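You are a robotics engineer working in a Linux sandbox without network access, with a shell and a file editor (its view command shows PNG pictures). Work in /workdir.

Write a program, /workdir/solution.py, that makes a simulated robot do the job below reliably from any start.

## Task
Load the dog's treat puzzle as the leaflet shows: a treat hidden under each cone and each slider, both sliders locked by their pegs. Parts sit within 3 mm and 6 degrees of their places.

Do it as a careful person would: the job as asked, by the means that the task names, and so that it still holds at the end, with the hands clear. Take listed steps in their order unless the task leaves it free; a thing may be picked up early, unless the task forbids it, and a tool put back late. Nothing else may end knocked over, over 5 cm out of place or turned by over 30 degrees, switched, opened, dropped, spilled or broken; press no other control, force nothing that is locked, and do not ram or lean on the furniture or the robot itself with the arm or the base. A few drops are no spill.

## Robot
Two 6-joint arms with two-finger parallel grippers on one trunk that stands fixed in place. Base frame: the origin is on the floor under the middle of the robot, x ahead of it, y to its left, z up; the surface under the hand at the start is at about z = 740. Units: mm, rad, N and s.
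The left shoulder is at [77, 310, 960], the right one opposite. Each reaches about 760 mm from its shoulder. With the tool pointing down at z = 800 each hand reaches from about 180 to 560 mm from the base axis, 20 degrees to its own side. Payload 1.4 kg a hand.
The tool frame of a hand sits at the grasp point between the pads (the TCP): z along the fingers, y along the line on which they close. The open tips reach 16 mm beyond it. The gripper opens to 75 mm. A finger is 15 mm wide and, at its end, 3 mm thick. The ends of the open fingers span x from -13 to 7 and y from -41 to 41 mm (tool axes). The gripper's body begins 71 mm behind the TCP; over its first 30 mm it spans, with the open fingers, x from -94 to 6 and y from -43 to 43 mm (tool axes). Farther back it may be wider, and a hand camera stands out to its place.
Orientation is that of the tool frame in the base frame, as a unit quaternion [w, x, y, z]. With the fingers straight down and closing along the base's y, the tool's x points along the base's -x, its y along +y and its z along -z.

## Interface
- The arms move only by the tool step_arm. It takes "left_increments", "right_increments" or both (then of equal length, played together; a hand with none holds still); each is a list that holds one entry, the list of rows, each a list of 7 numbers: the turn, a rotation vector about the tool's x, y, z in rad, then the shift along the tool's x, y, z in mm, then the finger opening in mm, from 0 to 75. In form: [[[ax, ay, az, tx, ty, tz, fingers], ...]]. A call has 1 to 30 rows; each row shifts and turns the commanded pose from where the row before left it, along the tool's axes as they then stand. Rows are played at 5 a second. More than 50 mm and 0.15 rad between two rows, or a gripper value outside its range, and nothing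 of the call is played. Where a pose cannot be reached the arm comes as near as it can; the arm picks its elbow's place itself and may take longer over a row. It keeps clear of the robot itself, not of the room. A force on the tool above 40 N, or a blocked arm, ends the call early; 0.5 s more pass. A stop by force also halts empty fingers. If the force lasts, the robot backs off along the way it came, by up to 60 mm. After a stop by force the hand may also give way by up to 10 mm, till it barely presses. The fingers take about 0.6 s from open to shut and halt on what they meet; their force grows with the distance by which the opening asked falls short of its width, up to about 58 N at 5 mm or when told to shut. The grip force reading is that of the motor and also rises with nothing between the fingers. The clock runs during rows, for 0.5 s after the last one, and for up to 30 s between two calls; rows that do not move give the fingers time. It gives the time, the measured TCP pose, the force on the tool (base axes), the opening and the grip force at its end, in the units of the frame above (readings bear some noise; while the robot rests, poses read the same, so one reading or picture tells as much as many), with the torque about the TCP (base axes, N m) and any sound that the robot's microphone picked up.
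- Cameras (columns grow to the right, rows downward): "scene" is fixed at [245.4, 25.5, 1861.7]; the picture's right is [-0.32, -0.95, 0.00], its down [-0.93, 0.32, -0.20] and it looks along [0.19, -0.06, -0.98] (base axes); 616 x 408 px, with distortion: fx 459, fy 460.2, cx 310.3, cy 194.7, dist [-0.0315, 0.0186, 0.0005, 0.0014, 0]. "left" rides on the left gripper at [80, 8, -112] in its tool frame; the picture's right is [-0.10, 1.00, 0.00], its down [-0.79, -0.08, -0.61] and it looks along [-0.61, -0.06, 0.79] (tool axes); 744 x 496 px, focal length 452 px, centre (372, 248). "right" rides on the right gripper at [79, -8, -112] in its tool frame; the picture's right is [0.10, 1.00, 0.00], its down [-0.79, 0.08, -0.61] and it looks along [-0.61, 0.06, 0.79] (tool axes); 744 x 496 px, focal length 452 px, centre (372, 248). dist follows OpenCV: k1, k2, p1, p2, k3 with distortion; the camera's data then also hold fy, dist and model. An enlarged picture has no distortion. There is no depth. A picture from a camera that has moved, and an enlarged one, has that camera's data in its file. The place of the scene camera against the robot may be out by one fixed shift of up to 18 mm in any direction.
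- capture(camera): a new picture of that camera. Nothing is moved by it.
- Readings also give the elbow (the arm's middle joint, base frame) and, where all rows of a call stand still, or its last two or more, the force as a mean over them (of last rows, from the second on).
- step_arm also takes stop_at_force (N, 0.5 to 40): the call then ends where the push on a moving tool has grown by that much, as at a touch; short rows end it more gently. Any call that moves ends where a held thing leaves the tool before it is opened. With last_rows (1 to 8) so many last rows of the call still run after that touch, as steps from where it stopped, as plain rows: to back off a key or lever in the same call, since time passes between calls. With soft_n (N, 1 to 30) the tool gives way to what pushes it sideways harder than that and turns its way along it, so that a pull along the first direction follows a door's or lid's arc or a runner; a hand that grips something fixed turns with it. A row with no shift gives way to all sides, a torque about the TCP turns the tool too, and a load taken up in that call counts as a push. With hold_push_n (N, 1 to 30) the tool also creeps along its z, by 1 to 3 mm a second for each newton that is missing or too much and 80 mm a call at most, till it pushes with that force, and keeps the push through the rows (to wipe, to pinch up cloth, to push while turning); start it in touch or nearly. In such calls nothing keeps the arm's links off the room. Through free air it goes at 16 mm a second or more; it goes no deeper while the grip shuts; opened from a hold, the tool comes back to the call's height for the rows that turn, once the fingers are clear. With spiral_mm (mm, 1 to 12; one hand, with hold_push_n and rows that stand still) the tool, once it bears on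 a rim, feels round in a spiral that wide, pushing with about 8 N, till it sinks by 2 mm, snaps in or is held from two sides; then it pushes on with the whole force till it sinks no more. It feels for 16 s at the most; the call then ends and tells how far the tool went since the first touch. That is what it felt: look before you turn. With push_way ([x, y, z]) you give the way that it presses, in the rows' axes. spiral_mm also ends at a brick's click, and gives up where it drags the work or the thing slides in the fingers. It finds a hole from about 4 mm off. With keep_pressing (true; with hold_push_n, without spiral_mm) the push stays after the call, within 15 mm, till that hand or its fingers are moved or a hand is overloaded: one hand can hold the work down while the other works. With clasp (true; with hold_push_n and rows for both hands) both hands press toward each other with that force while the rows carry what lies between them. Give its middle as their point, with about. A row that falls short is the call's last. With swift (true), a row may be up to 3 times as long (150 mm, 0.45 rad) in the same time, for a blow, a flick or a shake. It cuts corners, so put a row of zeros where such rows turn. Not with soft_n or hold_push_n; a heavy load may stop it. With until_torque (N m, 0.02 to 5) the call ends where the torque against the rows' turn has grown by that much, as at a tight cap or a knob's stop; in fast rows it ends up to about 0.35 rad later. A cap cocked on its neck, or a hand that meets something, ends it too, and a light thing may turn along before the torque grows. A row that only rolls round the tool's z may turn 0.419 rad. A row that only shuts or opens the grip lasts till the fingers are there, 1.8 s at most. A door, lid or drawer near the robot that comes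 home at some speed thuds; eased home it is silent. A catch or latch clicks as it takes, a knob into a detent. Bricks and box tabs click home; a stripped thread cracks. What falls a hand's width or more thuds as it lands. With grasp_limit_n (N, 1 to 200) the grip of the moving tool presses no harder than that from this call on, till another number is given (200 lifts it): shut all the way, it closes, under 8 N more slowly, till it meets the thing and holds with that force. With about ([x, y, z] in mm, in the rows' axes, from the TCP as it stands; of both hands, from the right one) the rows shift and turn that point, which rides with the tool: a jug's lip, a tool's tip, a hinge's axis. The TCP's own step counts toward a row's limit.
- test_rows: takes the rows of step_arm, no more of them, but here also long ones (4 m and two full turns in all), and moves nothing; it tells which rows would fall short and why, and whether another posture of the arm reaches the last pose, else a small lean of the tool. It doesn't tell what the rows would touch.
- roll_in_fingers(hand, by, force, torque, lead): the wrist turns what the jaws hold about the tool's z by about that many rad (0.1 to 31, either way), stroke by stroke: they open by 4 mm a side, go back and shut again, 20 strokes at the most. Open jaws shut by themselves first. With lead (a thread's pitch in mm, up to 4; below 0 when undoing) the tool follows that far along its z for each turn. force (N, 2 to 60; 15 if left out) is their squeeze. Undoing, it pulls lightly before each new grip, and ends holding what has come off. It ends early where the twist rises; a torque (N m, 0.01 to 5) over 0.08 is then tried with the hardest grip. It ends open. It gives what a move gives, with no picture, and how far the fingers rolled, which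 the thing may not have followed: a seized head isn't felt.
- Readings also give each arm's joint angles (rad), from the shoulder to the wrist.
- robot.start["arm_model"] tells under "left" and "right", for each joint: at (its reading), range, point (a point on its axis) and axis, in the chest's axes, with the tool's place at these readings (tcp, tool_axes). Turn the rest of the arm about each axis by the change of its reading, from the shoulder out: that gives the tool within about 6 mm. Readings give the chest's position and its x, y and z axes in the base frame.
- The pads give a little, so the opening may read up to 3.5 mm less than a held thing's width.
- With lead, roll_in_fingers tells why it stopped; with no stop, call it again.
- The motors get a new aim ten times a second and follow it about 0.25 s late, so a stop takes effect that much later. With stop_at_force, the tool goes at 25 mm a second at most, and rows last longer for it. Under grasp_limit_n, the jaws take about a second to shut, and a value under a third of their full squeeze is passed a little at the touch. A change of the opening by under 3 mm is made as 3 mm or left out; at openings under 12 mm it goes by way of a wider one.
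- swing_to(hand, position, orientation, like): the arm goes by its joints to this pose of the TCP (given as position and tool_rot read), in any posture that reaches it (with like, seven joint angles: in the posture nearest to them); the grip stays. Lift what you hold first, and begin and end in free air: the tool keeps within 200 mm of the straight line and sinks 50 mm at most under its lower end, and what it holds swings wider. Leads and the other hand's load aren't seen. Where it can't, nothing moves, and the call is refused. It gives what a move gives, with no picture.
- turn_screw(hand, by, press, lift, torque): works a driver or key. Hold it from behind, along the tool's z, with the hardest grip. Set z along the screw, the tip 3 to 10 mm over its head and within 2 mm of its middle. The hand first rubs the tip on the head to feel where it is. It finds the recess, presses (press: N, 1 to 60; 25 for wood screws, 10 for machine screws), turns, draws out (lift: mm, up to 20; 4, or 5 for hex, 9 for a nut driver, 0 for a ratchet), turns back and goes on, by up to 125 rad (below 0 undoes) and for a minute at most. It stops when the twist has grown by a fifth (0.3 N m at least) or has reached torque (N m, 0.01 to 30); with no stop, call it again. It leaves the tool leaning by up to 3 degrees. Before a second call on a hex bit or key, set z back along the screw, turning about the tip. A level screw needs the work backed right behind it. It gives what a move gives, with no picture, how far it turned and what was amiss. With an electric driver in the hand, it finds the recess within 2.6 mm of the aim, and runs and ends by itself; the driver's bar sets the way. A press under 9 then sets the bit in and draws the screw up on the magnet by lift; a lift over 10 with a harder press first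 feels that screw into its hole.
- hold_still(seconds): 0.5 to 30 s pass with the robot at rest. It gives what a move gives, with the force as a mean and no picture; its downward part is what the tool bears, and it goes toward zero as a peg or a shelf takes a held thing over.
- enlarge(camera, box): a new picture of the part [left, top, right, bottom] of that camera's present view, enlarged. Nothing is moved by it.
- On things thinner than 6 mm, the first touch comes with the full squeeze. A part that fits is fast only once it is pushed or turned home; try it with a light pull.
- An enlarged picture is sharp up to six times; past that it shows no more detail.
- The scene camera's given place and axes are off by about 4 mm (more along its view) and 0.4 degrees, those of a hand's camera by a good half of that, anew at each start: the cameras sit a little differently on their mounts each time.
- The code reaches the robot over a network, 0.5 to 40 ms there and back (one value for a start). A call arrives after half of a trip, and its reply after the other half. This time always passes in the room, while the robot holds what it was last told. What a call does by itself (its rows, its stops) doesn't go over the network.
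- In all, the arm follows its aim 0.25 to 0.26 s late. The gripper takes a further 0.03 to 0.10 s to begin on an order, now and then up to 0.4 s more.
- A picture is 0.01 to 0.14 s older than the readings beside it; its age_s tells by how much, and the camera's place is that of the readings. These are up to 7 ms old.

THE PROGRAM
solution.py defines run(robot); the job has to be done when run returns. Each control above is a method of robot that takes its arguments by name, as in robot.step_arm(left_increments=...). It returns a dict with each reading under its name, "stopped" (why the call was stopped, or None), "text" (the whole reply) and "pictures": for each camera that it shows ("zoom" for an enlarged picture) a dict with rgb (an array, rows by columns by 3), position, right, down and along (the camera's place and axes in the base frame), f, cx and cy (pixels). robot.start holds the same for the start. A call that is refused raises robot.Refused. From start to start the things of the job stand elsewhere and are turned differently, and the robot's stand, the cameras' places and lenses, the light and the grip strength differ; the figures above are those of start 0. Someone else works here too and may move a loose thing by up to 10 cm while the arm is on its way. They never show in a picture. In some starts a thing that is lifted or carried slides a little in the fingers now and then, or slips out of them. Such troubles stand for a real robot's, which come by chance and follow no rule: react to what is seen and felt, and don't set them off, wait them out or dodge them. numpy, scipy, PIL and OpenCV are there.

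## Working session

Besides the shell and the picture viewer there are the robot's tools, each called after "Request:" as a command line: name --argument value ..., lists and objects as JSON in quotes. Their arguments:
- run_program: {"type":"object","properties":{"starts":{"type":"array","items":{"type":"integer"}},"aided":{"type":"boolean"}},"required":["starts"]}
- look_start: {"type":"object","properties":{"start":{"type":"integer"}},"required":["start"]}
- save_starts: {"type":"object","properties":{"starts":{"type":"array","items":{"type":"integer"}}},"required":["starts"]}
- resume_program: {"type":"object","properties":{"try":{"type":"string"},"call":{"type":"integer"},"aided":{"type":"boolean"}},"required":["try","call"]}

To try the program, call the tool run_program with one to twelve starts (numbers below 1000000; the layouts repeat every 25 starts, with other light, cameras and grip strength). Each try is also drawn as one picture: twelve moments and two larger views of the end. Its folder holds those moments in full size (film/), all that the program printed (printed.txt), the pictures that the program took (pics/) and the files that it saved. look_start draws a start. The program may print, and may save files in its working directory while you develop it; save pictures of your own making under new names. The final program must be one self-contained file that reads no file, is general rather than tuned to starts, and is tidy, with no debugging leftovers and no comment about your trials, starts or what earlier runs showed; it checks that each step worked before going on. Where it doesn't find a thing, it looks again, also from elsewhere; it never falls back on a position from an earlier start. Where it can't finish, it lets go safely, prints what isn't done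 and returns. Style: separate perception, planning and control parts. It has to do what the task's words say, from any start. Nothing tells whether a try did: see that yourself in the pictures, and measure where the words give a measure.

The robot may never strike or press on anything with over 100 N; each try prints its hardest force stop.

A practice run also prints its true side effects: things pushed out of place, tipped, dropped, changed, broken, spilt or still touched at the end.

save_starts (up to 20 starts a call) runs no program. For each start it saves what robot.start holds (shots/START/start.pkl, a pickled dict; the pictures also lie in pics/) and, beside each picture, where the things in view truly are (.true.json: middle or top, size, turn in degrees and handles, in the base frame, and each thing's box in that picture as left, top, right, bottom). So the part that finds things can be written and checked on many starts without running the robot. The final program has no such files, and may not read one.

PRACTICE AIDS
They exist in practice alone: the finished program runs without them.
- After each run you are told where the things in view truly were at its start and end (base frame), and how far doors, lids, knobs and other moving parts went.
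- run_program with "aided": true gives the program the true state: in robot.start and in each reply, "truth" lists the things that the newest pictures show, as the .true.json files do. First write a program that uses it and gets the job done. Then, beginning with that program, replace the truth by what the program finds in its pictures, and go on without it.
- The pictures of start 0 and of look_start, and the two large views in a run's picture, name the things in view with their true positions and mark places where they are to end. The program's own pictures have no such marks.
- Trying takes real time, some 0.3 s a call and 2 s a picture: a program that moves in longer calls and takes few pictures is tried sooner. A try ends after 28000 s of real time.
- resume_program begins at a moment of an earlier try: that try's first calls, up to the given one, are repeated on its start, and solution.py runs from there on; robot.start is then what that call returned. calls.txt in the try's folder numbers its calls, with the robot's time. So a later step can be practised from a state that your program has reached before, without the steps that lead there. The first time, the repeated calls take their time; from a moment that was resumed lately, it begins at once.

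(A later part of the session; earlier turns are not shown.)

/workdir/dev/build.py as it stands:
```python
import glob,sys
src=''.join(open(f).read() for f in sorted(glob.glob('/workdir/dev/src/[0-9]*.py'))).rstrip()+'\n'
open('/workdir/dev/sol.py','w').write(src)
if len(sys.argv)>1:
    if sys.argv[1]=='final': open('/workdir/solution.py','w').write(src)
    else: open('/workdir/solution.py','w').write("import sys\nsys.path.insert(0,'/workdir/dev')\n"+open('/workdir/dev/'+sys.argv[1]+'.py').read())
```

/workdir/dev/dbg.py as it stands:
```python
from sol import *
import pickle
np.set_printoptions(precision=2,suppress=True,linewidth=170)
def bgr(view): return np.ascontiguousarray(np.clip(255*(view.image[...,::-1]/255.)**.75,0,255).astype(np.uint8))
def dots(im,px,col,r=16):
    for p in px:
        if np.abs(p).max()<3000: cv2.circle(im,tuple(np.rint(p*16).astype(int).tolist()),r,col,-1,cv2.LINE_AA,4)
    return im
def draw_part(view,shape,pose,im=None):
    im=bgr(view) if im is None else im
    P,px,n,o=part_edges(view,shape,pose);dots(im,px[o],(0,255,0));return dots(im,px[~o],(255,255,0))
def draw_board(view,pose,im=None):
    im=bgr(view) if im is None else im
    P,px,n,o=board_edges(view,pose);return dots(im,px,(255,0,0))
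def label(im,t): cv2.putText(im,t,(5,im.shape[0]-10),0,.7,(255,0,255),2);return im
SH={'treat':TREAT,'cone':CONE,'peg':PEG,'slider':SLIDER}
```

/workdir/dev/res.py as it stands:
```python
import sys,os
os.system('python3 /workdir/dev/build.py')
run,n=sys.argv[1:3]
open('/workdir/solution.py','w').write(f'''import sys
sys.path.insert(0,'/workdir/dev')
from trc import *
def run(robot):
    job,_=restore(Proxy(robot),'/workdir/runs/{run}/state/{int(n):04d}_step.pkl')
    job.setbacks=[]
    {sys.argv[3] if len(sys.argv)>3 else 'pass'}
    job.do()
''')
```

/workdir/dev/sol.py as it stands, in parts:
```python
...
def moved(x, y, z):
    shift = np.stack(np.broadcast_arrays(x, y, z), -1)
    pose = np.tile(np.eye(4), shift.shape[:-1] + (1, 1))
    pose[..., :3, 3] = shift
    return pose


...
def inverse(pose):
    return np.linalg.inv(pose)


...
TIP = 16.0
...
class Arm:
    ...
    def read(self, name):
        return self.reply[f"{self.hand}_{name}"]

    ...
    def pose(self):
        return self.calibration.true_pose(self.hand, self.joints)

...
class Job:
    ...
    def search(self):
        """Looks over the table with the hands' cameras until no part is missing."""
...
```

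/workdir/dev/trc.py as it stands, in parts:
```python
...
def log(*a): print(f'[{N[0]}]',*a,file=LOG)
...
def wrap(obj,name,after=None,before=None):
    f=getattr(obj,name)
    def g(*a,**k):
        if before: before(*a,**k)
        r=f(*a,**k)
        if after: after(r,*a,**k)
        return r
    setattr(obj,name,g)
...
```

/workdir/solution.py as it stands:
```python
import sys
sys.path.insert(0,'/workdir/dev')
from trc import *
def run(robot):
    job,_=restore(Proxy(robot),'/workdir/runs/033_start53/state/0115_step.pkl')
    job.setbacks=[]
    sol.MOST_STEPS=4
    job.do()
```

Request:
resume_program --try "033_start53" --call 115 --aided true

```text
start 53: the program ran to its end; ended at 454 s after 203 calls; force stops 0; side effects: none; picture: runs/036_start53/film.png
truly, at the start (base frame, mm): puzzle board middle [483.0, -124.0, 756.0], turned -4.0 degrees; round dog treat middle [369.0, 65.0, 746.0], turned 120.0 degrees; round dog treat middle [374.0, 185.0, 746.0], turned -31.0 degrees; round dog treat middle [491.0, 253.0, 746.0], turned 26.0 degrees; round dog treat middle [464.0, -269.0, 746.0], turned -84.0 degrees; round dog treat middle [471.0, -451.0, 746.0], turned 40.0 degrees; puzzle cone middle [536.0, 105.0, 764.0], turned -41.0 degrees; puzzle cone middle [591.0, 253.0, 764.0], turned -149.0 degrees; puzzle cone middle [448.0, -331.0, 764.0], turned -84.0 degrees; puzzle slider middle [639.0, 85.0, 756.0], turned 3.0 degrees; locking peg middle [555.0, 326.0, 765.0], turned 126.0 degrees; puzzle slider middle [678.0, -317.0, 756.0], turned 148.0 degrees; locking peg middle [698.0, -222.0, 765.0], turned -170.0 degrees
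truly, at the end (base frame, mm): puzzle board middle [481.0, -126.0, 756.0], turned -5.0 degrees; round dog treat middle [478.0, -177.0, 754.0], turned 115.0 degrees; round dog treat middle [374.0, 185.0, 746.0], turned -31.0 degrees; round dog treat middle [438.0, -71.0, 754.0], turned -48.0 degrees; round dog treat middle [573.0, -184.0, 754.0], turned -151.0 degrees; round dog treat middle [384.0, -168.0, 754.0], turned 4.0 degrees; puzzle cone middle [536.0, 105.0, 764.0], turned -41.0 degrees; puzzle cone middle [591.0, 253.0, 764.0], turned -149.0 degrees; puzzle cone middle [448.0, -331.0, 764.0], turned -84.0 degrees; puzzle slider middle [639.0, 85.0, 756.0], turned 3.0 degrees; locking peg middle [555.0, 326.0, 765.0], turned 126.0 degrees; puzzle slider middle [678.0, -317.0, 756.0], turned 148.0 degrees; locking peg middle [698.0, -222.0, 765.0], turned -170.0 degrees
Not done: the slider 1 is not in its place; the peg behind slider 1 is not in its place; the treat under slider 2 is not in its place; the slider 2 is not in its place; the peg behind slider 2 is not in its place; the cone 1 is not in its place; the cone 2 is not in its place; the cone 3 is not in its place.
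```

```bash
cd $(ls -d /workdir/runs/*/ | tail -1); pwd; grep -v "seated scene\|fit board" log.txt | cut -c1-170 | sed -n 4,62p
```

```text
/workdir/runs/036_start53
[125]   TRUTH board [481.0, -126.0, 756.0] -5.0 treat [  1.5 -51.1  14. ] t0; treat [ 91.6 -49.2  22. ] t90
[125]   TILTED [('treat', [568.0, -183.0, 762.0], 90)]
[129]  tipped 144/179 [[ 91.34 -49.67  22.14]] [-1.    0.04 -0.01]
[129] RIGHTING right width 12.0 treat [ 562.69 -188.52  762.49] lean 91.0 grip tilt -180 world tilt 20 to [270.  60. 740.] lean 0.0 0.86
[129] PICK
[131]   step r n=14 t=207  F=[-1.3 -0.9  0. ] w=20.2 g=0.0 lag [ 2.35 -0.36 -0.69] q [ 10.  55.  56.  58. -18. -77.]
[132]  slide [1.42 2.09 3.26] 0.87
[133]  fit treat 72/128 [ 0.03  0.81  0.03 -0.27 -0.86 -0.7 ] at [ 569.83 -187.54  765.11]
[134]   step r n=9 t=210  F=[ 1.4 -0.2  0.4] w=20.2 g=0.0 lag [-1.1  -1.07 -1.96] q [ 11.  59.  56.  56. -19. -77.]
[135]  fit treat 65/111 [ 0.02  0.38  0.3  -0.07 -0.42 -0.04] at [ 569.72 -188.67  763.15]
[136]   step r n=7 t=213  F=[-2.8 -0.4  0.1] w=20.2 g=0.0 lag [1.58 0.2  1.26] q [ 12.  61.  55.  54. -19. -76.]
[137]  fit treat 54/97 [-0.02 -0.53 -0.2  -0.14  0.89 -0.41] at [ 569.58 -187.78  762.73]
[138]   step r n=4 t=215  F=[ 4.4  1.1 -0.3] w=20.2 g=0.0 lag [ 0.29  0.62 -0.17] q [ 12.  61.  57.  53. -19. -76.]
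[139]  fit treat 59/107 [-0.01 -0.31 -0.15  0.18 -0.01  1.04] at [ 569.76 -187.79  763.77]
[140]   step r n=4 t=217  F=[ 0.5 -0.1 -1.5] w=20.2 g=0.1 lag [-0.21  0.66 -0.1 ] q [ 12.  60.  57.  53. -19. -76.]
[141]  fit treat 58/103 [-0.01 -0.23  0.02 -0.22 -0.61 -0.38] at [ 569.51 -188.35  763.34]
[142]   step r n=3 t=219 {'grasp_limit_n': 3} F=[-0.3  0.8  0.7] w=11.3 g=4.3 lag [1.29 1.06 1.4 ] q [ 12.  61.  56.  53. -19. -76.]
[143]   step r n=7 t=221  F=[ 0.7  0.  -0.9] w=11.3 g=5.6 lag [ 0.87  0.66 -0.23] q [ 12.  59.  53.  58. -19. -76.]
[144]  fit treat 37/83 [-0.04 -0.24 -1.15 -0.06 -2.45 -0.23] at [ 571.2  -189.99  787.76]
[145]  SEARCH treat 47/82 [40.11 -1.85 -1.11 -0.26 -1.06 -1.25]
[146]  fit treat 45/82 [ 0.04  0.17 -0.57  0.22 -1.23  0.8 ] at [ 571.22 -189.83  787.55]
[146]   held [ 3.55 -6.19 21.02] ax [ 0.    1.   -0.02] on board [100.54 -48.78  46.82] axis [-57.22  -2.86] yaw -177.1
[146] SET_DOWN
[147]   step r n=30 t=230  F=[-0.9  0.   0.4] w=11.3 g=4.8 lag [ 1.08 -0.05  0.55] q [ 47.  38. 101.  23. -23.  29.]
[148]  fit treat 46/91 [ 0.05 -0.04  0.18  0.08  0.19 -0.15] at [276.64  44.81 776.94]
[149]  SEARCH treat 40/78 [-12.2   32.31  18.38  -1.29  -2.79   4.37]
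[150]  fit treat 34/77 [-0.12 -0.18  0.34 -0.04 -0.07  0.14] at [275.22  41.76 781.61]
[150]   held [ 3.4  -6.13 21.22] ax [ 0.01  1.   -0.02] on board [-212.35  159.72   36.67] axis [-21.32  45.79] yaw 135.1
[151]   step r n=13 t=236  F=[-0.8 -1.8  4.2] w=11.3 g=5.1 lag [0.46 0.81 3.95] q [ 47.  41. 102.  18. -24.  29.]
[151] RELEASE
[152]   step r n=3 t=237  F=[-0.8 -0.5  0.8] w=31.3 g=0.2 lag [-0.54 -0.29  2.25] q [ 47.  41. 103.  18. -24.  30.]
[153]   step r n=8 t=239  F=[ 0.6  0.8 -0.6] w=31.3 g=0.1 lag [-0.61 -0.2   0.51] q [ 47.  37. 102.  23. -24.  29.]
[154]   step r n=8 t=241  F=[ 0.5  0.4 -0.7] w=31.3 g=0.1 lag [-0.95 -1.13 -0.81] q [ 47.  33. 100.  29. -24.  29.]
[156]   step r n=8 t=250  F=[ 0.5 -0.1  1. ] w=31.3 g=0.0 lag [ 1.7  -2.64  1.89] q [-90. -11. 117.  63.   0.   0.]
[164] SURVEY board [ 475.65 -131.91] -4.6 [('t', 460, -273), ('t', 281, 43), ('t/90', 367, 176), ('t/90', 483, 243), ('s', 674, -324), ('s', 636, 80), ('p', 696, -227), (
[164]   TRUTH board [481.0, -126.0, 756.0] -5.0 treat [  1.5 -51.1  14. ] t0
[165]   step l n=22 t=258  F=[-1.6  1.1 -0.5] w=75.0 g=0.0 lag [1.58 1.58 0.46] q [-27.  24. 102.  52.  -1.   3.]
[167]  fit treat 155/175 [-0.26  0.49  0.    0.15  0.03 -0.19] at [364.16 178.53 739.81]
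[167] EXAMINED left treat [364.16 178.53 746.  ] axis [0. 0. 1.] True
[168]   step l n=12 t=262  F=[-1.9  0.5 -0.3] w=75.0 g=0.1 lag [-0.83 -0.33 -1.87] q [-13.  24. 101.  39.   0.   4.]
[170]  fit treat 145/168 [-0.03  0.51 -0.    0.92  0.1  -0.96] at [480.64 246.18 739.04]
[170] EXAMINED left treat [480.64 246.18 746.  ] axis [0. 0. 1.] True
[170] TRANSFER ('right', 'treat', array([280.9,  43.4, 740. ]), 'tilt', 10, 'treat under cone 1', np.float64(0.2))
[171]   step l n=16 t=267  F=[0.3 0.  0.8] w=75.0 g=0.0 lag [-0.09 -0.49  1.09] q [ 45. -12. 117.  63.  -0.  -0.]
[171] PICK
[173]   step r n=15 t=277  F=[-0.1 -0.7  0.1] w=48.3 g=0.1 lag [-0.39 -1.28  1.4 ] q [59. 36. 94. 35.  2.  9.]
[174]  slide [0. 0. 0.] 0.95
[175]  fit treat 143/173 [ 0.08  0.15  0.   -1.38 -1.46  2.73] at [279.53  41.93 742.73]
[176]   step r n=9 t=280  F=[-0.3 -0.6 -0.2] w=48.3 g=0.1 lag [-0.63  2.44  1.53] q [60. 40. 95. 30.  2.  9.]
[177]  fit treat 133/166 [-0.09  0.25  0.01 -1.65  0.54  0.03] at [277.88  42.47 742.76]
[178]   step r n=8 t=283  F=[-0.2 -0.6 -0.3] w=48.3 g=0.0 lag [-0.71  0.2   0.19] q [60. 43. 96. 27.  2.  9.]
[179]  fit treat 136/167 [ 0.01  0.24 -0.   -0.23 -0.02  0.02] at [277.65  42.45 742.78]
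[180]   step r n=3 t=286 {'grasp_limit_n': 3} F=[ 0.4 -0.6  0.9] w=26.7 g=3.2 lag [-0.71  1.   -0.41] q [60. 43. 95. 27.  2.  9.]
[181]   step r n=7 t=288  F=[-0.6  1.  -1.3] w=26.7 g=3.7 lag [-0.77 -0.68 -1.57] q [60. 40. 94. 31.  2.  9.]
[182]  fit treat 102/128 [ 0.09 -0.14  0.06  0.12  0.18 -0.01] at [276.23  42.5  766.27]
[182]   held [ 1.45  0.02 22.05] ax [-0.17  0.   -0.98] on board [-212.77  157.85   26.27] axis [0.42 0.19] yaw 4.7
[182] PLACE
[183]   step r n=18 t=292  F=[-2.  -0.8 -0.4] w=26.7 g=3.4 lag [ 0.86  0.65 -1.27] q [ 25.  20. 111.  35.  -3. -21.]
[184]  refind board 371/379 [ 0.07  0.18  0.02 -1.9  -0.75 -0.14]
```

```bash
cd /workdir/dev; grep -n "STROKING" /workdir/runs/033_start51/log.txt /workdir/runs/033_start60/log.txt | cut -c1-150; ls /workdir/runs/033_start51/state | head -8 | tr '\n' ' '; ls /workdir/runs/033_start60/state | head -16 | tr '\n' ' '; cat >> trc.py <<'EOF'
wrap(Handler,'drag',before=lambda s,shift,c:log('DRAG',shift))
def a_track(r,s):
    if s.arm.opening==0 and not s.held: log('  tip',(inverse(s.board)@s.arm.pose@moved(5.5,0,TIP))[:3,3])
wrap(Handler,'track_board',a_track)
EOF
python3 res.py 033_start51 78 'sol.MOST_STEPS=1'
```

```text
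/workdir/runs/033_start51/log.txt:73:[78] STROKING treat under cone 3 right 17 50.0
/workdir/runs/033_start51/log.txt:140:[147] STROKING treat under cone 3 right 24 -40.0
/workdir/runs/033_start51/log.txt:207:[216] STROKING treat under cone 3 right 24 10.0
/workdir/runs/033_start51/log.txt:274:[285] STROKING treat under cone 3 right 17 90.0
/workdir/runs/033_start60/log.txt:207:[193] STROKING treat under slider 2 right 45 110.0
/workdir/runs/033_start60/log.txt:281:[263] STROKING treat under slider 2 right 45 100.0
/workdir/runs/033_start60/log.txt:331:[312] STROKING treat under slider 2 right 45 120.0
/workdir/runs/033_start60/log.txt:406:[382] STROKING treat under slider 2 right 45 90.0
0000_step.pkl 0020_step.pkl 0038_step.pkl 0055_place.pkl 0069_placed.pkl 0069_step.pkl 0138_step.pkl 0207_step.pkl 0000_step.pkl 0020_step.pkl 0039_step.pkl 0053_place.pkl 0064_placed.pkl 0064_step.pkl 0088_place.pkl 0099_placed.pkl 0099_step.pkl 0119_place.pkl 0133_placed.pkl 0133_step.pkl 0161_place.pkl 0182_placed.pkl 0182_step.pkl 0253_step.pkl 
```

```bash
cd /workdir/dev; python3 res.py 033_start51 69 'sol.MOST_STEPS=1'
```

```text
(no output)
```

Request:
resume_program --try "033_start51" --call 69 --aided true

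```text
start 51: the program ran to its end; ended at 238 s after 142 calls; force stops 0; side effects: none; picture: runs/037_start51/film.png
truly, at the start (base frame, mm): puzzle board middle [450.0, -116.0, 756.0], turned -17.0 degrees; round dog treat middle [422.0, 118.0, 746.0], turned -89.0 degrees; round dog treat middle [307.0, 76.0, 746.0], turned -29.0 degrees; round dog treat middle [365.0, 141.0, 746.0], turned 57.0 degrees; round dog treat middle [472.0, -309.0, 746.0], turned 81.0 degrees; round dog treat middle [383.0, -357.0, 746.0], turned -41.0 degrees; puzzle cone middle [506.0, 87.0, 764.0], turned -71.0 degrees; puzzle cone middle [499.0, 301.0, 764.0], turned 8.0 degrees; puzzle cone middle [593.0, -464.0, 764.0], turned -143.0 degrees; puzzle slider middle [588.0, 137.0, 756.0], turned -147.0 degrees; locking peg middle [560.0, 218.0, 765.0], turned -100.0 degrees; puzzle slider middle [707.0, -344.0, 756.0], turned -98.0 degrees; locking peg middle [670.0, -271.0, 765.0], turned -29.0 degrees
truly, at the end (base frame, mm): puzzle board middle [450.0, -116.0, 756.0], turned -17.0 degrees; round dog treat middle [422.0, 118.0, 746.0], turned -89.0 degrees; round dog treat middle [528.0, -192.0, 754.0], turned -103.0 degrees; round dog treat middle [365.0, 141.0, 746.0], turned 57.0 degrees; round dog treat middle [472.0, -309.0, 746.0], turned 81.0 degrees; round dog treat middle [383.0, -357.0, 746.0], turned -41.0 degrees; puzzle cone middle [506.0, 87.0, 764.0], turned -71.0 degrees; puzzle cone middle [499.0, 301.0, 764.0], turned 8.0 degrees; puzzle cone middle [593.0, -464.0, 764.0], turned -143.0 degrees; puzzle slider middle [588.0, 137.0, 756.0], turned -147.0 degrees; locking peg middle [560.0, 218.0, 765.0], turned -100.0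 degrees; puzzle slider middle [707.0, -344.0, 756.0], turned -98.0 degrees; locking peg middle [670.0, -271.0, 765.0], turned -29.0 degrees
Not done: the treat under slider 1 is not in its place; the slider 1 is not in its place; the peg behind slider 1 is not in its place; the treat under slider 2 is not in its place; the slider 2 is not in its place; the peg behind slider 2 is not in its place; the treat under cone 1 is not in its place; the cone 1 is not in its place; the treat under cone 2 is not in its place; the cone 2 is not in its place; the cone 3 is not in its place.
```

```bash
cd $(ls -d /workdir/runs/*/ | tail -1); pwd; grep -v "fit board" log.txt | cut -c1-150 | sed -n 4,62p; cd /workdir/dev; python3 res.py 033_start60 182 'sol.MOST_STEPS=1'
```

```text
/workdir/runs/037_start51
[78] SURVEY board [ 455.24 -125.6 ] -16.8 [('t', 371, 132), ('t', 389, -366), ('t', 428, 110), ('t', 478, -318), ('s', 593, 127), ('s', 711, -353), ('
[78]   TRUTH board [450.0, -116.0, 756.0] -17.0 treat [ 99.3 -51.2  14. ] t0
[78] STROKING treat under cone 3 right 17 -0.0
[78] CENTRE_TREAT
[80]   step r n=6 t=131  F=[-1.7 -0.2  0.1] w=0.0 g=0.0 lag [ 0.47  0.56 -1.08] q [14. 46. 73. 45.  9. 31.]
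[81]  refind board 216/222 [-0.15 -0.07 -0.1   1.22 -1.22 -0.25]
[82]   step r n=13 t=134  F=[-0.7  0.3  1.3] w=0.0 g=0.1 lag [-0.13  1.51 -0.38] q [13. 51. 77. 36.  9. 31.]
[83]   tip [ 97.5  -49.45  25.28]
[84]   step r n=7 t=136  F=[-2.  -0.3  2.7] w=0.0 g=0.2 lag [0.18 0.45 1.98] q [13. 51. 77. 35.  9. 30.]
[84] DRAG [-2.59  0.92 -0.  ]
[85]   tip [ 98.24 -50.34  21.7 ]
[86]   step r n=3 t=138  F=[1.  0.2 4.3] w=0.0 g=0.1 lag [1.99 0.01 1.79] q [13. 51. 78. 35.  9. 31.]
[87]   tip [ 98.32 -50.28  21.59]
[88]   step r n=3 t=139  F=[1.9 0.1 3.8] w=0.0 g=0.1 lag [4.   0.31 2.3 ] q [14. 50. 79. 34.  9. 31.]
[89]   tip [ 98.37 -50.25  21.56]
[90]   step r n=3 t=140  F=[ 0.1 -0.2  4.3] w=0.0 g=0.0 lag [ 5.57 -0.48  2.1 ] q [14. 50. 80. 33. 10. 31.]
[91]   tip [ 98.26 -50.18  21.59]
[92]   step r n=3 t=141  F=[2.8 0.3 4.4] w=0.0 g=0.0 lag [ 7.56 -1.76  2.2 ] q [14. 50. 80. 32. 10. 31.]
[93]   tip [ 98.13 -50.17  21.59]
[94]   step r n=3 t=142  F=[ 4.  -0.4  1.7] w=0.0 g=0.0 lag [ 9.32 -2.59  2.9 ] q [14. 49. 81. 32. 10. 31.]
[95]   tip [ 97.86 -50.08  21.7 ]
[96]   step r n=3 t=144  F=[4.3 0.  3.2] w=0.0 g=0.0 lag [ 8.95 -2.66  2.7 ] q [15. 49. 82. 31. 10. 31.]
[97]   tip [ 95.04 -49.54  21.76]
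[98]   step r n=13 t=147  F=[-2.4 -0.2  3.4] w=0.0 g=0.1 lag [-0.72  0.83  1.92] q [14. 50. 79. 35.  9. 31.]
[99]   step r n=6 t=149  F=[ 1.2  0.8 -0.3] w=0.0 g=0.1 lag [-0.5  -0.8  -2.91] q [13. 50. 79. 35.  9. 31.]
[100]  refind board 156/166 [-0.09 -0.04 -0.18  1.52 -1.25  0.11]
[100]   tip [ 93.76 -50.76  25.69]
[101]  seated hand treat 89/115 score 83 cov 0.91 [ 97.7  -50.96   8.29] -0.0
[102]   step r n=4 t=151  F=[-0.6  0.  -0.1] w=0.0 g=0.1 lag [ 0.31  0.25 -0.3 ] q [13. 50. 78. 36.  9. 31.]
[103]   tip [ 98.07 -50.65  25.44]
[104]   step r n=7 t=153  F=[0.6 0.9 3.2] w=0.0 g=0.0 lag [-0.64 -0.96  1.88] q [13. 51. 78. 35.  9. 31.]
[104] DRAG [-2.16  0.77 -0.  ]
[105]   tip [ 97.77 -51.95  21.72]
[106]   step r n=3 t=154  F=[-0.5 -0.7  4.2] w=0.0 g=0.1 lag [ 1.1  -1.03  1.69] q [13. 51. 78. 35.  9. 31.]
[107]   tip [ 97.85 -51.92  21.58]
[108]   step r n=3 t=156  F=[1.6 0.3 4.9] w=0.0 g=0.0 lag [ 2.63 -1.48  1.89] q [14. 50. 79. 34.  9. 31.]
[109]   tip [ 97.8  -51.92  21.54]
[110]   step r n=3 t=157  F=[1.2 0.  4.7] w=0.0 g=0.0 lag [ 4.   -2.02  1.69] q [14. 50. 80. 33. 10. 31.]
[111]   tip [ 97.78 -51.9   21.57]
[112]   step r n=3 t=158  F=[ 2.7 -0.5  4.5] w=0.0 g=0.0 lag [ 5.57 -2.93  1.79] q [14. 50. 80. 33. 10. 31.]
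[113]   tip [ 97.73 -51.83  21.53]
[114]   step r n=3 t=159  F=[ 2.2 -0.4  4.8] w=0.0 g=0.1 lag [ 7.31 -3.95  1.89] q [14. 49. 81. 32. 10. 31.]
[115]   tip [ 97.59 -51.79  21.5 ]
[116]   step r n=3 t=161  F=[ 2.3 -1.7  4.9] w=0.0 g=0.0 lag [ 8.82 -4.7   1.88] q [14. 49. 81. 32. 10. 31.]
[117]   tip [ 97.5  -51.74  21.52]
[118]   step r n=2 t=162  F=[-1.5 -1.8  3.2] w=0.0 g=0.1 lag [ 9.47 -4.78  2.08] q [14. 49. 82. 31. 11. 31.]
[119]   tip [ 96.84 -51.42  21.68]
[120]   step r n=2 t=163  F=[ 1.3 -1.3  3.3] w=0.0 g=0.1 lag [ 9.67 -4.46  1.87] q [15. 49. 82. 31. 11. 31.]
[121]   tip [ 95.23 -50.57  21.74]
[122]   step r n=14 t=166  F=[-3.  0.  4.] w=0.0 g=0.0 lag [-1.62 -0.16  1.72] q [14. 50. 79. 35.  9. 31.]
[123]   step r n=6 t=168  F=[ 1.1  0.2 -0.8] w=0.0 g=0.0 lag [ 0.2  -0.5  -1.31] q [14. 50. 79. 36.  9. 31.]
[124]  refind board 160/168 [-0.03 -0.07 -0.2   1.28 -1.13  0.27]
[124]   tip [ 94.19 -50.47  27.06]
[125]  seated hand treat 99/120 score 91 cov 0.93 [ 97.33 -50.73   8.28] -0.0
[126]   step r n=4 t=170  F=[-1.3  0.2  0.4] w=0.0 g=0.0 lag [-0.13 -0.64 -0.13] q [13. 50. 78. 36.  9. 31.]
[127]   tip [ 97.25 -51.34  25.74]
[128]   step r n=7 t=172  F=[0.7 0.6 5. ] w=0.0 g=0.0 lag [-0.6  -0.68  1.67] q [13. 51. 78. 35.  9. 31.]
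[128] DRAG [-1.87  0.59 -0.  ]
[129]   tip [ 97.29 -51.4   21.55]
```

Request:
resume_program --try "033_start60" --call 182 --aided true

```text
start 60: the program ran to its end; ended at 403 s after 101 calls; force stops 0; side effects: none; picture: runs/038_start60/film.png
truly, at the start (base frame, mm): puzzle board middle [619.0, -71.0, 756.0], turned -91.0 degrees; round dog treat middle [432.0, 181.0, 746.0], turned -31.0 degrees; round dog treat middle [596.0, 315.0, 746.0], turned -59.0 degrees; round dog treat middle [488.0, 220.0, 746.0], turned 74.0 degrees; round dog treat middle [364.0, -207.0, 746.0], turned -64.0 degrees; round dog treat middle [336.0, -288.0, 746.0], turned -171.0 degrees; puzzle cone middle [461.0, 76.0, 764.0], turned 52.0 degrees; puzzle cone middle [552.0, 220.0, 764.0], turned -75.0 degrees; puzzle cone middle [633.0, -306.0, 764.0], turned -9.0 degrees; puzzle slider middle [565.0, 141.0, 756.0], turned 0.0 degrees; locking peg middle [739.0, 220.0, 765.0], turned 104.0 degrees; puzzle slider middle [730.0, -334.0, 756.0], turned -94.0 degrees; locking peg middle [506.0, -321.0, 765.0], turned -73.0 degrees
truly, at the end (base frame, mm): puzzle board middle [619.0, -71.0, 756.0], turned -91.0 degrees; round dog treat middle [671.0, -117.0, 754.0], turned -52.0 degrees; round dog treat middle [596.0, 315.0, 746.0], turned -59.0 degrees; round dog treat middle [571.0, 26.0, 754.0], turned 44.0 degrees; round dog treat middle [569.0, -70.0, 754.0], turned 24.0 degrees; round dog treat middle [568.0, -164.0, 754.0], turned 128.0 degrees; puzzle cone middle [461.0, 76.0, 764.0], turned 52.0 degrees; puzzle cone middle [552.0, 220.0, 764.0], turned -75.0 degrees; puzzle cone middle [633.0, -306.0, 764.0], turned -9.0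 degrees; puzzle slider middle [565.0, 141.0, 756.0], turned 0.0 degrees; locking peg middle [739.0, 220.0, 765.0], turned 104.0 degrees; puzzle slider middle [730.0, -334.0, 756.0], turned -94.0 degrees; locking peg middle [506.0, -321.0, 765.0], turned -73.0 degrees
Looking again: the treat under slider 2 is still off the middle of its well.
Not done: the treat under slider 1 is not in its place; the slider 1 is not in its place; the peg behind slider 1 is not in its place; the treat under slider 2 is not in its place; the slider 2 is not in its place; the peg behind slider 2 is not in its place; the cone 1 is not in its place; the cone 2 is not in its place; the cone 3 is not in its place.
```

```bash
cd $(ls -d /workdir/runs/*/ | tail -1); pwd; grep -v "fit board\|seated scene" log.txt | cut -c1-130 | sed -n 4,70p
```

```text
/workdir/runs/038_start60
[193]   TRUTH board [619.0, -71.0, 756.0] -91.0 treat [45.2 48.8 14. ] t0; treat [-95.1 -49.7  14. ] t0; treat [ -0.1 -50.   14. ]
[193] STROKING treat under slider 2 right 45 110.0
[193] CENTRE_TREAT
[195]   step r n=11 t=309  F=[-1.8 -1.2 -0.2] w=0.0 g=12.3 lag [-0.83 -0.95 -0.51] q [15. 66. 46. 28. -4. -4.]
[196]  refind board 248/256 [-0.04 -0.18 -0.01  2.56 -0.68  0.64]
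[197]   step r n=12 t=312  F=[-4.8 -0.8  1.2] w=0.0 g=12.7 lag [-0.26 -0.63  0.17] q [15. 71. 48. 20. -4. -5.]
[198]  refind board 174/228 [-0.4  -0.29  0.14  2.43 -1.2   0.2 ]
[198]   tip [46.09 48.33 25.52]
[199]   step r n=7 t=314  F=[-1.9 -1.8  1.7] w=0.0 g=12.7 lag [-0.01  0.93  1.71] q [16. 71. 50. 18. -4. -5.]
[199] DRAG [ 1.98  1.01 -0.  ]
[200]   tip [44.89 49.76 21.67]
[201]   step r n=3 t=315  F=[-2.8 -0.1  0.6] w=0.0 g=12.7 lag [0.01 1.02 1.8 ] q [15. 71. 49. 19. -4. -5.]
[202]   tip [44.93 49.95 21.79]
[203]   step r n=3 t=316  F=[-2.6  0.   0.5] w=0.0 g=12.7 lag [0.03 1.38 1.7 ] q [15. 71. 49. 18. -4. -5.]
[204]   tip [45.26 50.4  21.77]
[205]   step r n=2 t=317  F=[-2.9  0.4  0.6] w=0.0 g=13.0 lag [0.39 2.   1.89] q [15. 71. 49. 18. -4. -5.]
[206]   tip [46.15 51.12 21.63]
[207]   step r n=2 t=318  F=[3.  1.4 0.9] w=0.0 g=12.8 lag [0.84 2.57 2.29] q [15. 71. 50. 18. -4. -5.]
[208]   tip [46.64 51.11 21.59]
[209]   step r n=5 t=320  F=[-2.1 -0.4  0.6] w=0.0 g=13.0 lag [0.36 1.8  1.6 ] q [16. 71. 50. 18. -4. -5.]
[210]   step r n=14 t=323  F=[ 0.   0.9 -0.9] w=0.0 g=12.8 lag [-1.66  0.88 -2.22] q [16. 67. 49. 23. -4. -5.]
[211]   tip [43.96 49.14 60.1 ]
[212]  seated hand treat 25/44 score 24 cov 0.22 [45.41 49.31  8.3 ] -0.0
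[213]   step r n=9 t=326  F=[-1.  -0.5  0.3] w=0.0 g=12.6 lag [-1.88  0.44  0.66] q [16. 70. 49. 20. -4. -4.]
[214]  refind board 175/232 [-0.03 -0.15 -0.1   2.39 -2.09  0.26]
[214]   tip [44.14 47.68 27.08]
[215]   step r n=8 t=329  F=[-1.8 -0.1  1.4] w=0.0 g=12.3 lag [0.56 1.31 2.56] q [16. 71. 49. 19. -4. -4.]
[215] DRAG [ 2.07  0.55 -0.  ]
[216]   tip [43.42 49.75 21.72]
[217]   step r n=3 t=330  F=[ 3.9  2.3 -0.3] w=0.0 g=13.1 lag [1.55 2.39 2.86] q [15. 71. 50. 18. -4. -4.]
[218]   tip [42.91 51.14 21.38]
[219]   step r n=3 t=331  F=[-0.7  0.1  1.4] w=0.0 g=12.7 lag [3.35 2.26 2.46] q [15. 71. 50. 17. -4. -4.]
[220]   tip [46.12 52.31 21.64]
[221]   step r n=4 t=332  F=[-3.  -0.9  2.2] w=0.0 g=12.9 lag [1.97 1.16 2.35] q [15. 72. 49. 18. -4. -4.]
[222]   step r n=14 t=336  F=[-0.7 -0.1 -1.4] w=0.0 g=12.8 lag [-0.96  0.98 -3.22] q [15. 68. 47. 24. -4. -4.]
[223]   tip [46.23 52.5  58.61]
[224]  seated hand treat 32/48 score 30 cov 0.48 [45.16 50.42  8.31] 0.0
[225]   step r n=9 t=339  F=[-0.7  0.   1.4] w=0.0 g=12.8 lag [-0.01  0.37 -0.14] q [15. 71. 48. 20. -4. -4.]
[226]  refind board 169/226 [-0.1  -0.18  0.01  1.96 -0.7   0.09]
[226]   tip [46.09 51.39 26.69]
[227]   step r n=8 t=341  F=[-0.7  0.8  2.2] w=0.0 g=12.3 lag [3.8  1.2  2.84] q [16. 72. 48. 18. -4. -4.]
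[227] DRAG [ 2.27 -0.33 -0.  ]
[228]   tip [43.79 54.39 21.5 ]
[229]   step r n=3 t=342  F=[-0.8  0.   0.8] w=0.0 g=12.2 lag [5.68 2.46 2.64] q [15. 72. 49. 17. -4. -4.]
[230]   tip [43.34 55.66 21.46]
[231]   step r n=4 t=344  F=[4.4 2.5 0.6] w=0.0 g=12.6 lag [5.33 2.14 3.73] q [15. 71. 51. 16. -4. -5.]
[232]   tip [44.7  53.67 21.44]
[233]   step r n=2 t=345  F=[2.4 0.3 1.4] w=0.0 g=12.8 lag [4.78 2.52 3.03] q [15. 71. 51. 17. -4. -5.]
[234]   tip [45.73 53.37 21.48]
[235]   step r n=5 t=346  F=[-1.9 -1.3  1.7] w=0.0 g=12.6 lag [4.25 1.62 2.94] q [15. 71. 49. 18. -4. -5.]
[236]   step r n=14 t=350  F=[ 0.3 -0.7 -0.3] w=0.0 g=12.9 lag [-0.26  0.68 -3.42] q [16. 68. 47. 24. -4. -5.]
[237]   tip [44.54 52.75 58.16]
[238]  seated hand treat 32/50 score 32 cov 0.52 [44.87 51.21  8.31] 0.0
[239]   step r n=9 t=352  F=[-0.4  0.   0.6] w=0.0 g=12.7 lag [ 0.32  0.48 -1.19] q [16. 72. 46. 21. -4. -4.]
[240]  refind board 171/223 [-0.18 -0.14  0.04  2.4  -0.73  0.04]
[240]   tip [44.71 51.93 25.63]
[241]   step r n=8 t=355  F=[-3.6 -1.1  3.3] w=0.0 g=13.1 lag [3.29 0.77 3.75] q [16. 73. 45. 21. -4. -4.]
[241] DRAG [ 2.51 -0.97 -0.  ]
[242]   tip [43.88 54.51 21.44]
[243]   step r n=3 t=356  F=[5.9 1.7 1.5] w=0.0 g=13.3 lag [6.61 2.26 4.54] q [15. 72. 47. 18. -4. -4.]
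[244]   tip [43.11 56.88 21.44]
[245]   step r n=5 t=358  F=[2.5 0.2 1.3] w=0.0 g=12.8 lag [6.11 2.87 3.95] q [15. 71. 50. 17. -4. -4.]
[246]   tip [44.47 53.15 21.42]
[247]   step r n=2 t=358  F=[1.7 0.1 1.8] w=0.0 g=12.5 lag [5.86 1.99 3.84] q [15. 71. 51. 16. -4. -5.]
[248]   tip [47.09 53.56 21.41]
[249]   step r n=6 t=360  F=[-2.4 -0.8  2.4] w=0.0 g=12.9 lag [4.9  1.58 3.74] q [15. 72. 47. 19. -4. -4.]
[250]   step r n=14 t=364  F=[ 0.8 -0.5 -0.3] w=0.0 g=13.2 lag [-0.16  0.08 -4.52] q [15. 69. 44. 25. -4. -5.]
```

```bash
cd /workdir/runs; cat > /tmp/k1.py <<'EOF'
import re,glob,numpy as np
for d in sorted(glob.glob('/workdir/runs/02[6-9]_*')+glob.glob('/workdir/runs/03[0-3]_*')):
    try: L=open(d+'/log.txt').read().split('\n')
    except: continue
    for i,l in enumerate(L):
        if 'STROKING' not in l: continue
        name=l.split('STROKING')[1];seq=[]
        prev=[x for x in L[:i] if 'SURVEY' in x][-1]
        offs=[np.array(x.split(),float) for x in re.findall(r't\[([-\d. e]+)\]',prev)]
        for x in L[i+1:]:
            if 'SURVEY' in x: break
            m=re.search(r'seated hand treat.*\[([-\d. e]+)\]',x)
            if m:
                p=np.array(m.group(1).split(),float);h=np.array([(95,-50),(0,-50),(-95,-50),(48,50),(-48,50)]);o=p[:2]-h[np.argmin(np.linalg.norm(h-p[:2],axis=1))]
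                seq.append(round(float(np.linalg.norm(o)),1))
        o=max(offs,key=np.linalg.norm) if offs else None
        b=float(name.split()[-1]);rel=np.degrees(np.arctan2(-o[1],-o[0]))-b
        print(d[-11:],name,o,'drag dir rel',round((rel+180)%360-180),seq)
EOF
python3 /tmp/k1.py
```

```text
/026_start0  treat under cone 3 right 17 170.0 [-0.4  2.7] drag dir rel 108 [2.6, 3.3, 1.1]
/026_start0  treat under cone 2 right 17 -160.0 [-1.   2.9] drag dir rel 89 [3.1, 2.7, 4.4, 3.0, 2.6, 4.3, 3.9, 5.8]
/026_start0  treat under cone 2 right 17 -160.0 [2.9 1.7] drag dir rel 10 [1.4]
/026_start0  treat under cone 2 right 17 -160.0 [3.  1.5] drag dir rel 7 [3.2, 1.4, 1.8, 4.9, 2.4, 1.8, 1.9, 1.3]
/029_start1  treat under slider 2 right 17 -0.0 [-0.5 -3.1] drag dir rel 81 [3.3, 3.3, 3.3, 3.3, 3.3, 3.2, 3.3, 3.3]
/029_start1  treat under slider 2 right 17 -0.0 [-0.4 -3.1] drag dir rel 83 [3.3, 3.3, 3.2, 3.3, 3.3, 3.3, 3.3, 3.3]
/029_start1  treat under slider 2 right 17 -0.0 [-0.5 -3.1] drag dir rel 81 [3.3, 3.3, 3.3, 3.3, 3.3, 3.3, 3.2, 3.3]
/029_start1  treat under slider 2 right 17 -0.0 [-0.5 -3.1] drag dir rel 81 [3.2, 3.2, 3.2, 3.2, 3.2, 3.2, 3.2, 3.2]
/029_start2  treat under slider 2 right 17 -0.0 [-0.7  2.5] drag dir rel -74 [1.7, 3.4, 1.9, 1.2]
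/029_start3  treat under slider 1 right 17 -0.0 [-1.3 -2.2] drag dir rel 59 [2.3, 2.3, 2.2, 2.2, 2.3, 2.3, 2.3, 2.3]
/029_start3  treat under slider 1 right 17 -0.0 [-1. -2.] drag dir rel 63 [2.1, 2.1, 2.1, 2.1, 2.1, 2.1, 2.1, 2.1]
/029_start3  treat under slider 2 right 17 10.0 [-0.4 -3.2] drag dir rel 73 [3.2, 3.1, 3.1, 3.0, 3.0, 3.0, 3.0, 3.0]
/029_start3  treat under slider 2 right 17 10.0 [-0.5 -3.2] drag dir rel 71 [3.2, 3.1, 3.0, 3.0, 3.0, 3.1, 3.0, 3.0]
/029_start3  treat under slider 2 right 17 10.0 [-0.5 -3.2] drag dir rel 71 [2.6, 2.4, 2.4, 2.5, 2.4, 2.4, 2.4, 2.4]
/029_start3  treat under slider 2 right 17 10.0 [-0.3 -2.6] drag dir rel 73 [2.4, 2.4, 2.4, 2.4, 2.4, 2.4, 2.4, 2.4]
/029_start5  treat under cone 2 left 17 90.0 [ 2.  -3.4] drag dir rel 30 [2.3, 0.8]
/029_start6  treat under slider 1 right 17 170.0 [0.6 3.5] drag dir rel 90 [3.5, 3.1, 0.8]
/029_start6  treat under cone 1 right 17 180.0 [2.2 0.2] drag dir rel 5 [1.7, 3.3, 2.5, 0.9]
030_start10  treat under cone 1 left 31 60.0 [-3.  -1.9] drag dir rel -28 [3.3, 3.1, 3.3, 1.0]
/030_start2  treat under cone 3 right 17 -0.0 [-2.3 -3.1] drag dir rel 53 [1.8, 0.7]
/030_start2  treat under slider 2 right 17 -0.0 [-0.3 -3.5] drag dir rel 85 [1.3]
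030_start25  treat under cone 2 right 17 -140.0 [-2.2  1.5] drag dir rel 106 [1.5, 1.4]
030_start25  treat under slider 1 right 24 -160.0 [-0.   2.9] drag dir rel 70 [0.7]
030_start25  treat under cone 1 right 38 -170.0 [3.4 1.6] drag dir rel 15 [1.5, 1.1]
030_start26  treat under cone 3 right 17 -0.0 [-2.2  0. ] drag dir rel 0 [2.0, 0.7]
030_start26  treat under cone 1 right 17 -30.0 [-2.4  1.6] drag dir rel -4 [3.1, 3.1, 3.1, 2.9, 2.8, 3.1, 3.0, 2.7]
030_start26  treat under cone 1 right 17 -30.0 [-0.2  2.3] drag dir rel -55 [2.7, 2.6, 2.6, 2.5, 2.5, 2.5, 2.5, 2.4]
/030_start3  treat under slider 1 right 17 -0.0 [-2.3  2. ] drag dir rel -41 [3.2, 2.6, 2.2, 1.9, 1.8, 1.6, 1.5, 1.5]
/030_start3  treat under slider 2 right 17 20.0 [-0.1 -2.8] drag dir rel 68 [2.6, 1.9, 1.3]
030_start30  treat under cone 2 left 17 100.0 [ 0.4 -2.7] drag dir rel -2 [2.6, 1.3]
030_start30  treat under cone 1 right 17 -160.0 [-0.9  2.2] drag dir rel 92 [2.3, 1.8, 1.5, 1.2]
/030_start4  treat under cone 3 right 17 -90.0 [ 3.4 -1.4] drag dir rel -112 [2.9, 0.8]
/030_start4  treat under cone 1 right 31 -140.0 [2.6 1.5] drag dir rel -10 [3.3, 3.4, 2.8, 0.3]
/030_start6  treat under slider 1 right 17 170.0 [1.2 2. ] drag dir rel 69 [1.2]
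/030_start7  treat under cone 2 right 17 -80.0 [-0.4  2.2] drag dir rel 0 [1.3]
/030_start7  treat under slider 2 right 17 170.0 [-1.2  2.5] drag dir rel 126 [2.4, 1.1]
/030_start7  treat under cone 1 right 24 -150.0 [3.7 0.8] drag dir rel -18 [1.0]
/030_start8  treat under cone 1 left 17 40.0 [-1.5 -2.1] drag dir rel 14 [2.6, 1.8, 1.0]
/030_start8  treat under slider 1 left 38 80.0 [-1.7 -3.1] drag dir rel -19 [2.3, 1.3]
/030_start9  treat under cone 3 right 24 10.0 [ 3.1 -0.5] drag dir rel 161 [3.0, 1.7, 0.9]
/030_start9  treat under cone 1 right 17 40.0 [ 2.2 -1.2] drag dir rel 111 [2.5, 2.6, 2.7, 2.7, 2.8, 2.9, 2.9, 3.0]
/030_start9  treat under cone 1 right 17 60.0 [ 3.  -0.5] drag dir rel 111 [3.1, 3.0, 2.6, 2.6, 2.6, 2.6, 2.7, 2.7]
/030_start9  treat under cone 1 right 17 70.0 [ 2.7 -0.1] drag dir rel 108 [2.0, 0.7]
031_start25  treat under slider 2 right 17 170.0 [-1.2  2. ] drag dir rel 131 [2.0, 1.3]
031_start25  treat under cone 2 right 17 -160.0 [ 1.7 -2. ] drag dir rel -70 [1.7, 1.7, 1.6, 0.8]
031_start26  treat under slider 1 right 17 -0.0 [-0.5 -2.4] drag dir rel 78 [2.6, 2.1, 1.2]
031_start26  treat under cone 1 right 17 -30.0 [-2.3  2.5] drag dir rel -17 [3.7, 3.5, 3.4, 3.4, 3.3, 3.5, 3.6, 3.7]
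031_start26  treat under cone 1 right 17 -30.0 [-1.2  3. ] drag dir rel -38 [3.6, 3.5, 3.3, 3.2, 3.3, 3.3, 3.2, 3.1]
031_start26  treat under cone 1 right 17 -30.0 [-0.4  2.7] drag dir rel -52 [3.1, 3.0, 2.9, 2.8, 2.7, 2.7, 2.7, 2.7]
031_start26  treat under cone 1 right 17 -30.0 [0.5 2.4] drag dir rel -72 [2.7, 2.6, 2.5, 2.4, 2.4, 2.5, 2.5, 2.5]
031_start27  treat under slider 2 right 17 -0.0 [ 2.9 -1.4] drag dir rel 154 [3.2, 3.0, 2.0, 0.8]
031_start27  treat under cone 3 right 17 -0.0 [-1.9 -3. ] drag dir rel 58 [2.7, 1.3]
031_start28  treat under slider 1 right 17 20.0 [ 1.5 -3.6] drag dir rel 93 [3.7, 3.4, 2.8, 2.1, 1.4]
031_start28  treat under cone 1 right 17 -50.0 [-1.3  3.4] drag dir rel -19 [4.1, 4.0, 4.0, 3.8, 3.8, 3.7, 3.7, 3.6]
031_start28  treat under cone 1 right 17 -50.0 [-0.4  3.1] drag dir rel -33 [3.5, 3.4, 3.3, 3.3, 3.2, 3.2, 3.1, 3.1]
031_start28  treat under cone 1 right 17 -50.0 [0.4 2.5] drag dir rel -49 [3.0, 3.0, 2.9, 2.9, 2.9, 2.9, 2.8, 2.8]
031_start28  treat under cone 1 right 17 -50.0 [1.  2.1] drag dir rel -65 [2.8, 2.7, 2.7, 2.7, 2.7, 2.7, 2.7, 2.7]
031_start28  treat under cone 2 right 17 100.0 [ 1.2 -3.5] drag dir rel 9 [3.6, 3.5, 3.3, 3.3, 3.3, 3.2, 3.2, 3.1]
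031_start28  treat under cone 2 right 17 100.0 [ 1.5 -2.7] drag dir rel 19 [3.2, 3.0, 3.0, 2.9, 2.6, 2.5, 2.4, 2.3]
031_start28  treat under slider 2 right 17 20.0 [-0.3 -3. ] drag dir rel 64 [3.1, 2.4, 1.6, 0.3]
031_start30  treat under slider 1 right 17 170.0 [-0.   2.7] drag dir rel 100 [2.5, 2.2, 1.9, 1.3]
031_start30  treat under cone 3 right 17 170.0 [-0.3  2.7] drag dir rel 106 [2.5, 2.2, 1.4, 0.6]
031_start31  treat under slider 1 right 17 170.0 [0.5 3.2] drag dir rel 91 [2.6, 2.1, 0.5]
031_start31  treat under cone 3 left 17 130.0 [ 1.8 -1.7] drag dir rel 7 [0.7]
031_start31  treat under cone 1 right 17 -170.0 [-0.2 -2.2] drag dir rel -105 [1.7, 0.8]
/031_start7  treat under slider 2 right 17 170.0 [0.8 2.5] drag dir rel 82 [2.6, 0.5]
/031_start7  treat under slider 1 right 17 170.0 [1.7 3.3] drag dir rel 73 [3.5, 1.3]
/031_start9  treat under cone 2 right 17 80.0 [3.4 0.4] drag dir rel 107 [3.4, 2.0, 0.4]
/031_start9  treat under slider 2 right 24 -10.0 [-1.5 -3.1] drag dir rel 74 [2.2, 2.0, 1.2]
033_start51  treat under cone 3 right 17 50.0 [ 3.2 -1.1] drag dir rel 111 [3.5, 3.5, 3.5, 3.5, 3.4, 3.4, 3.4, 3.4]
033_start51  treat under cone 3 right 24 -40.0 [ 3.3 -0.6] drag dir rel -150 [3.2, 3.1, 3.1, 3.1, 3.1, 3.0, 3.1, 3.1]
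033_start51  treat under cone 3 right 24 10.0 [ 3.3 -0.7] drag dir rel 158 [3.1, 3.1, 3.0, 3.1, 3.2, 3.3, 3.2, 3.2]
033_start51  treat under cone 3 right 17 90.0 [3.3 0.1] drag dir rel 92 [3.5, 3.5, 3.4, 3.4, 3.5, 3.4, 3.5, 3.5]
033_start53  treat under slider 1 right 24 110.0 [-2.5 -0.4] drag dir rel -101 [2.4, 1.5, 2.1, 1.8, 1.3]
033_start53  treat under slider 2 right 17 -20.0 [-1.8 -2.2] drag dir rel 71 [1.8, 0.8]
033_start57  treat under cone 1 right 24 -160.0 [-2.6  2.3] drag dir rel 119 [3.5, 2.8, 2.5, 2.6, 1.9, 2.2, 0.3]
033_start59  treat under cone 2 right 17 -40.0 [2.5 1.5] drag dir rel -109 [3.0, 3.0, 3.0, 3.0, 3.0, 3.1, 3.1, 3.3]
033_start59  treat under cone 2 right 17 100.0 [3.  1.6] drag dir rel 108 [3.5, 3.3, 3.2, 3.2, 3.1, 3.0, 3.1, 3.0]
033_start59  treat under cone 2 right 24 30.0 [2.5 1.7] drag dir rel -176 [2.8, 2.2, 1.8, 1.2]
033_start60  treat under slider 2 right 45 110.0 [-2.5 -1.3] drag dir rel -83 [2.3, 2.6, 2.9, 3.2, 3.2, 3.2, 3.2, 3.2]
033_start60  treat under slider 2 right 45 100.0 [-2.8  2.1] drag dir rel -137 [3.2, 3.2, 3.2, 3.2, 3.6]
033_start60  treat under slider 2 right 45 120.0 [-2.6  2.4] drag dir rel -163 [3.2, 3.0, 3.2, 3.2, 3.2, 3.2, 3.1, 3.2]
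033_start60  treat under slider 2 right 45 90.0 [-2.6  2.4] drag dir rel -133 [3.3, 3.3]
033_start61  treat under slider 1 right 17 180.0 [-0.9 -2.6] drag dir rel -109 [2.9, 1.9, 1.3]
```

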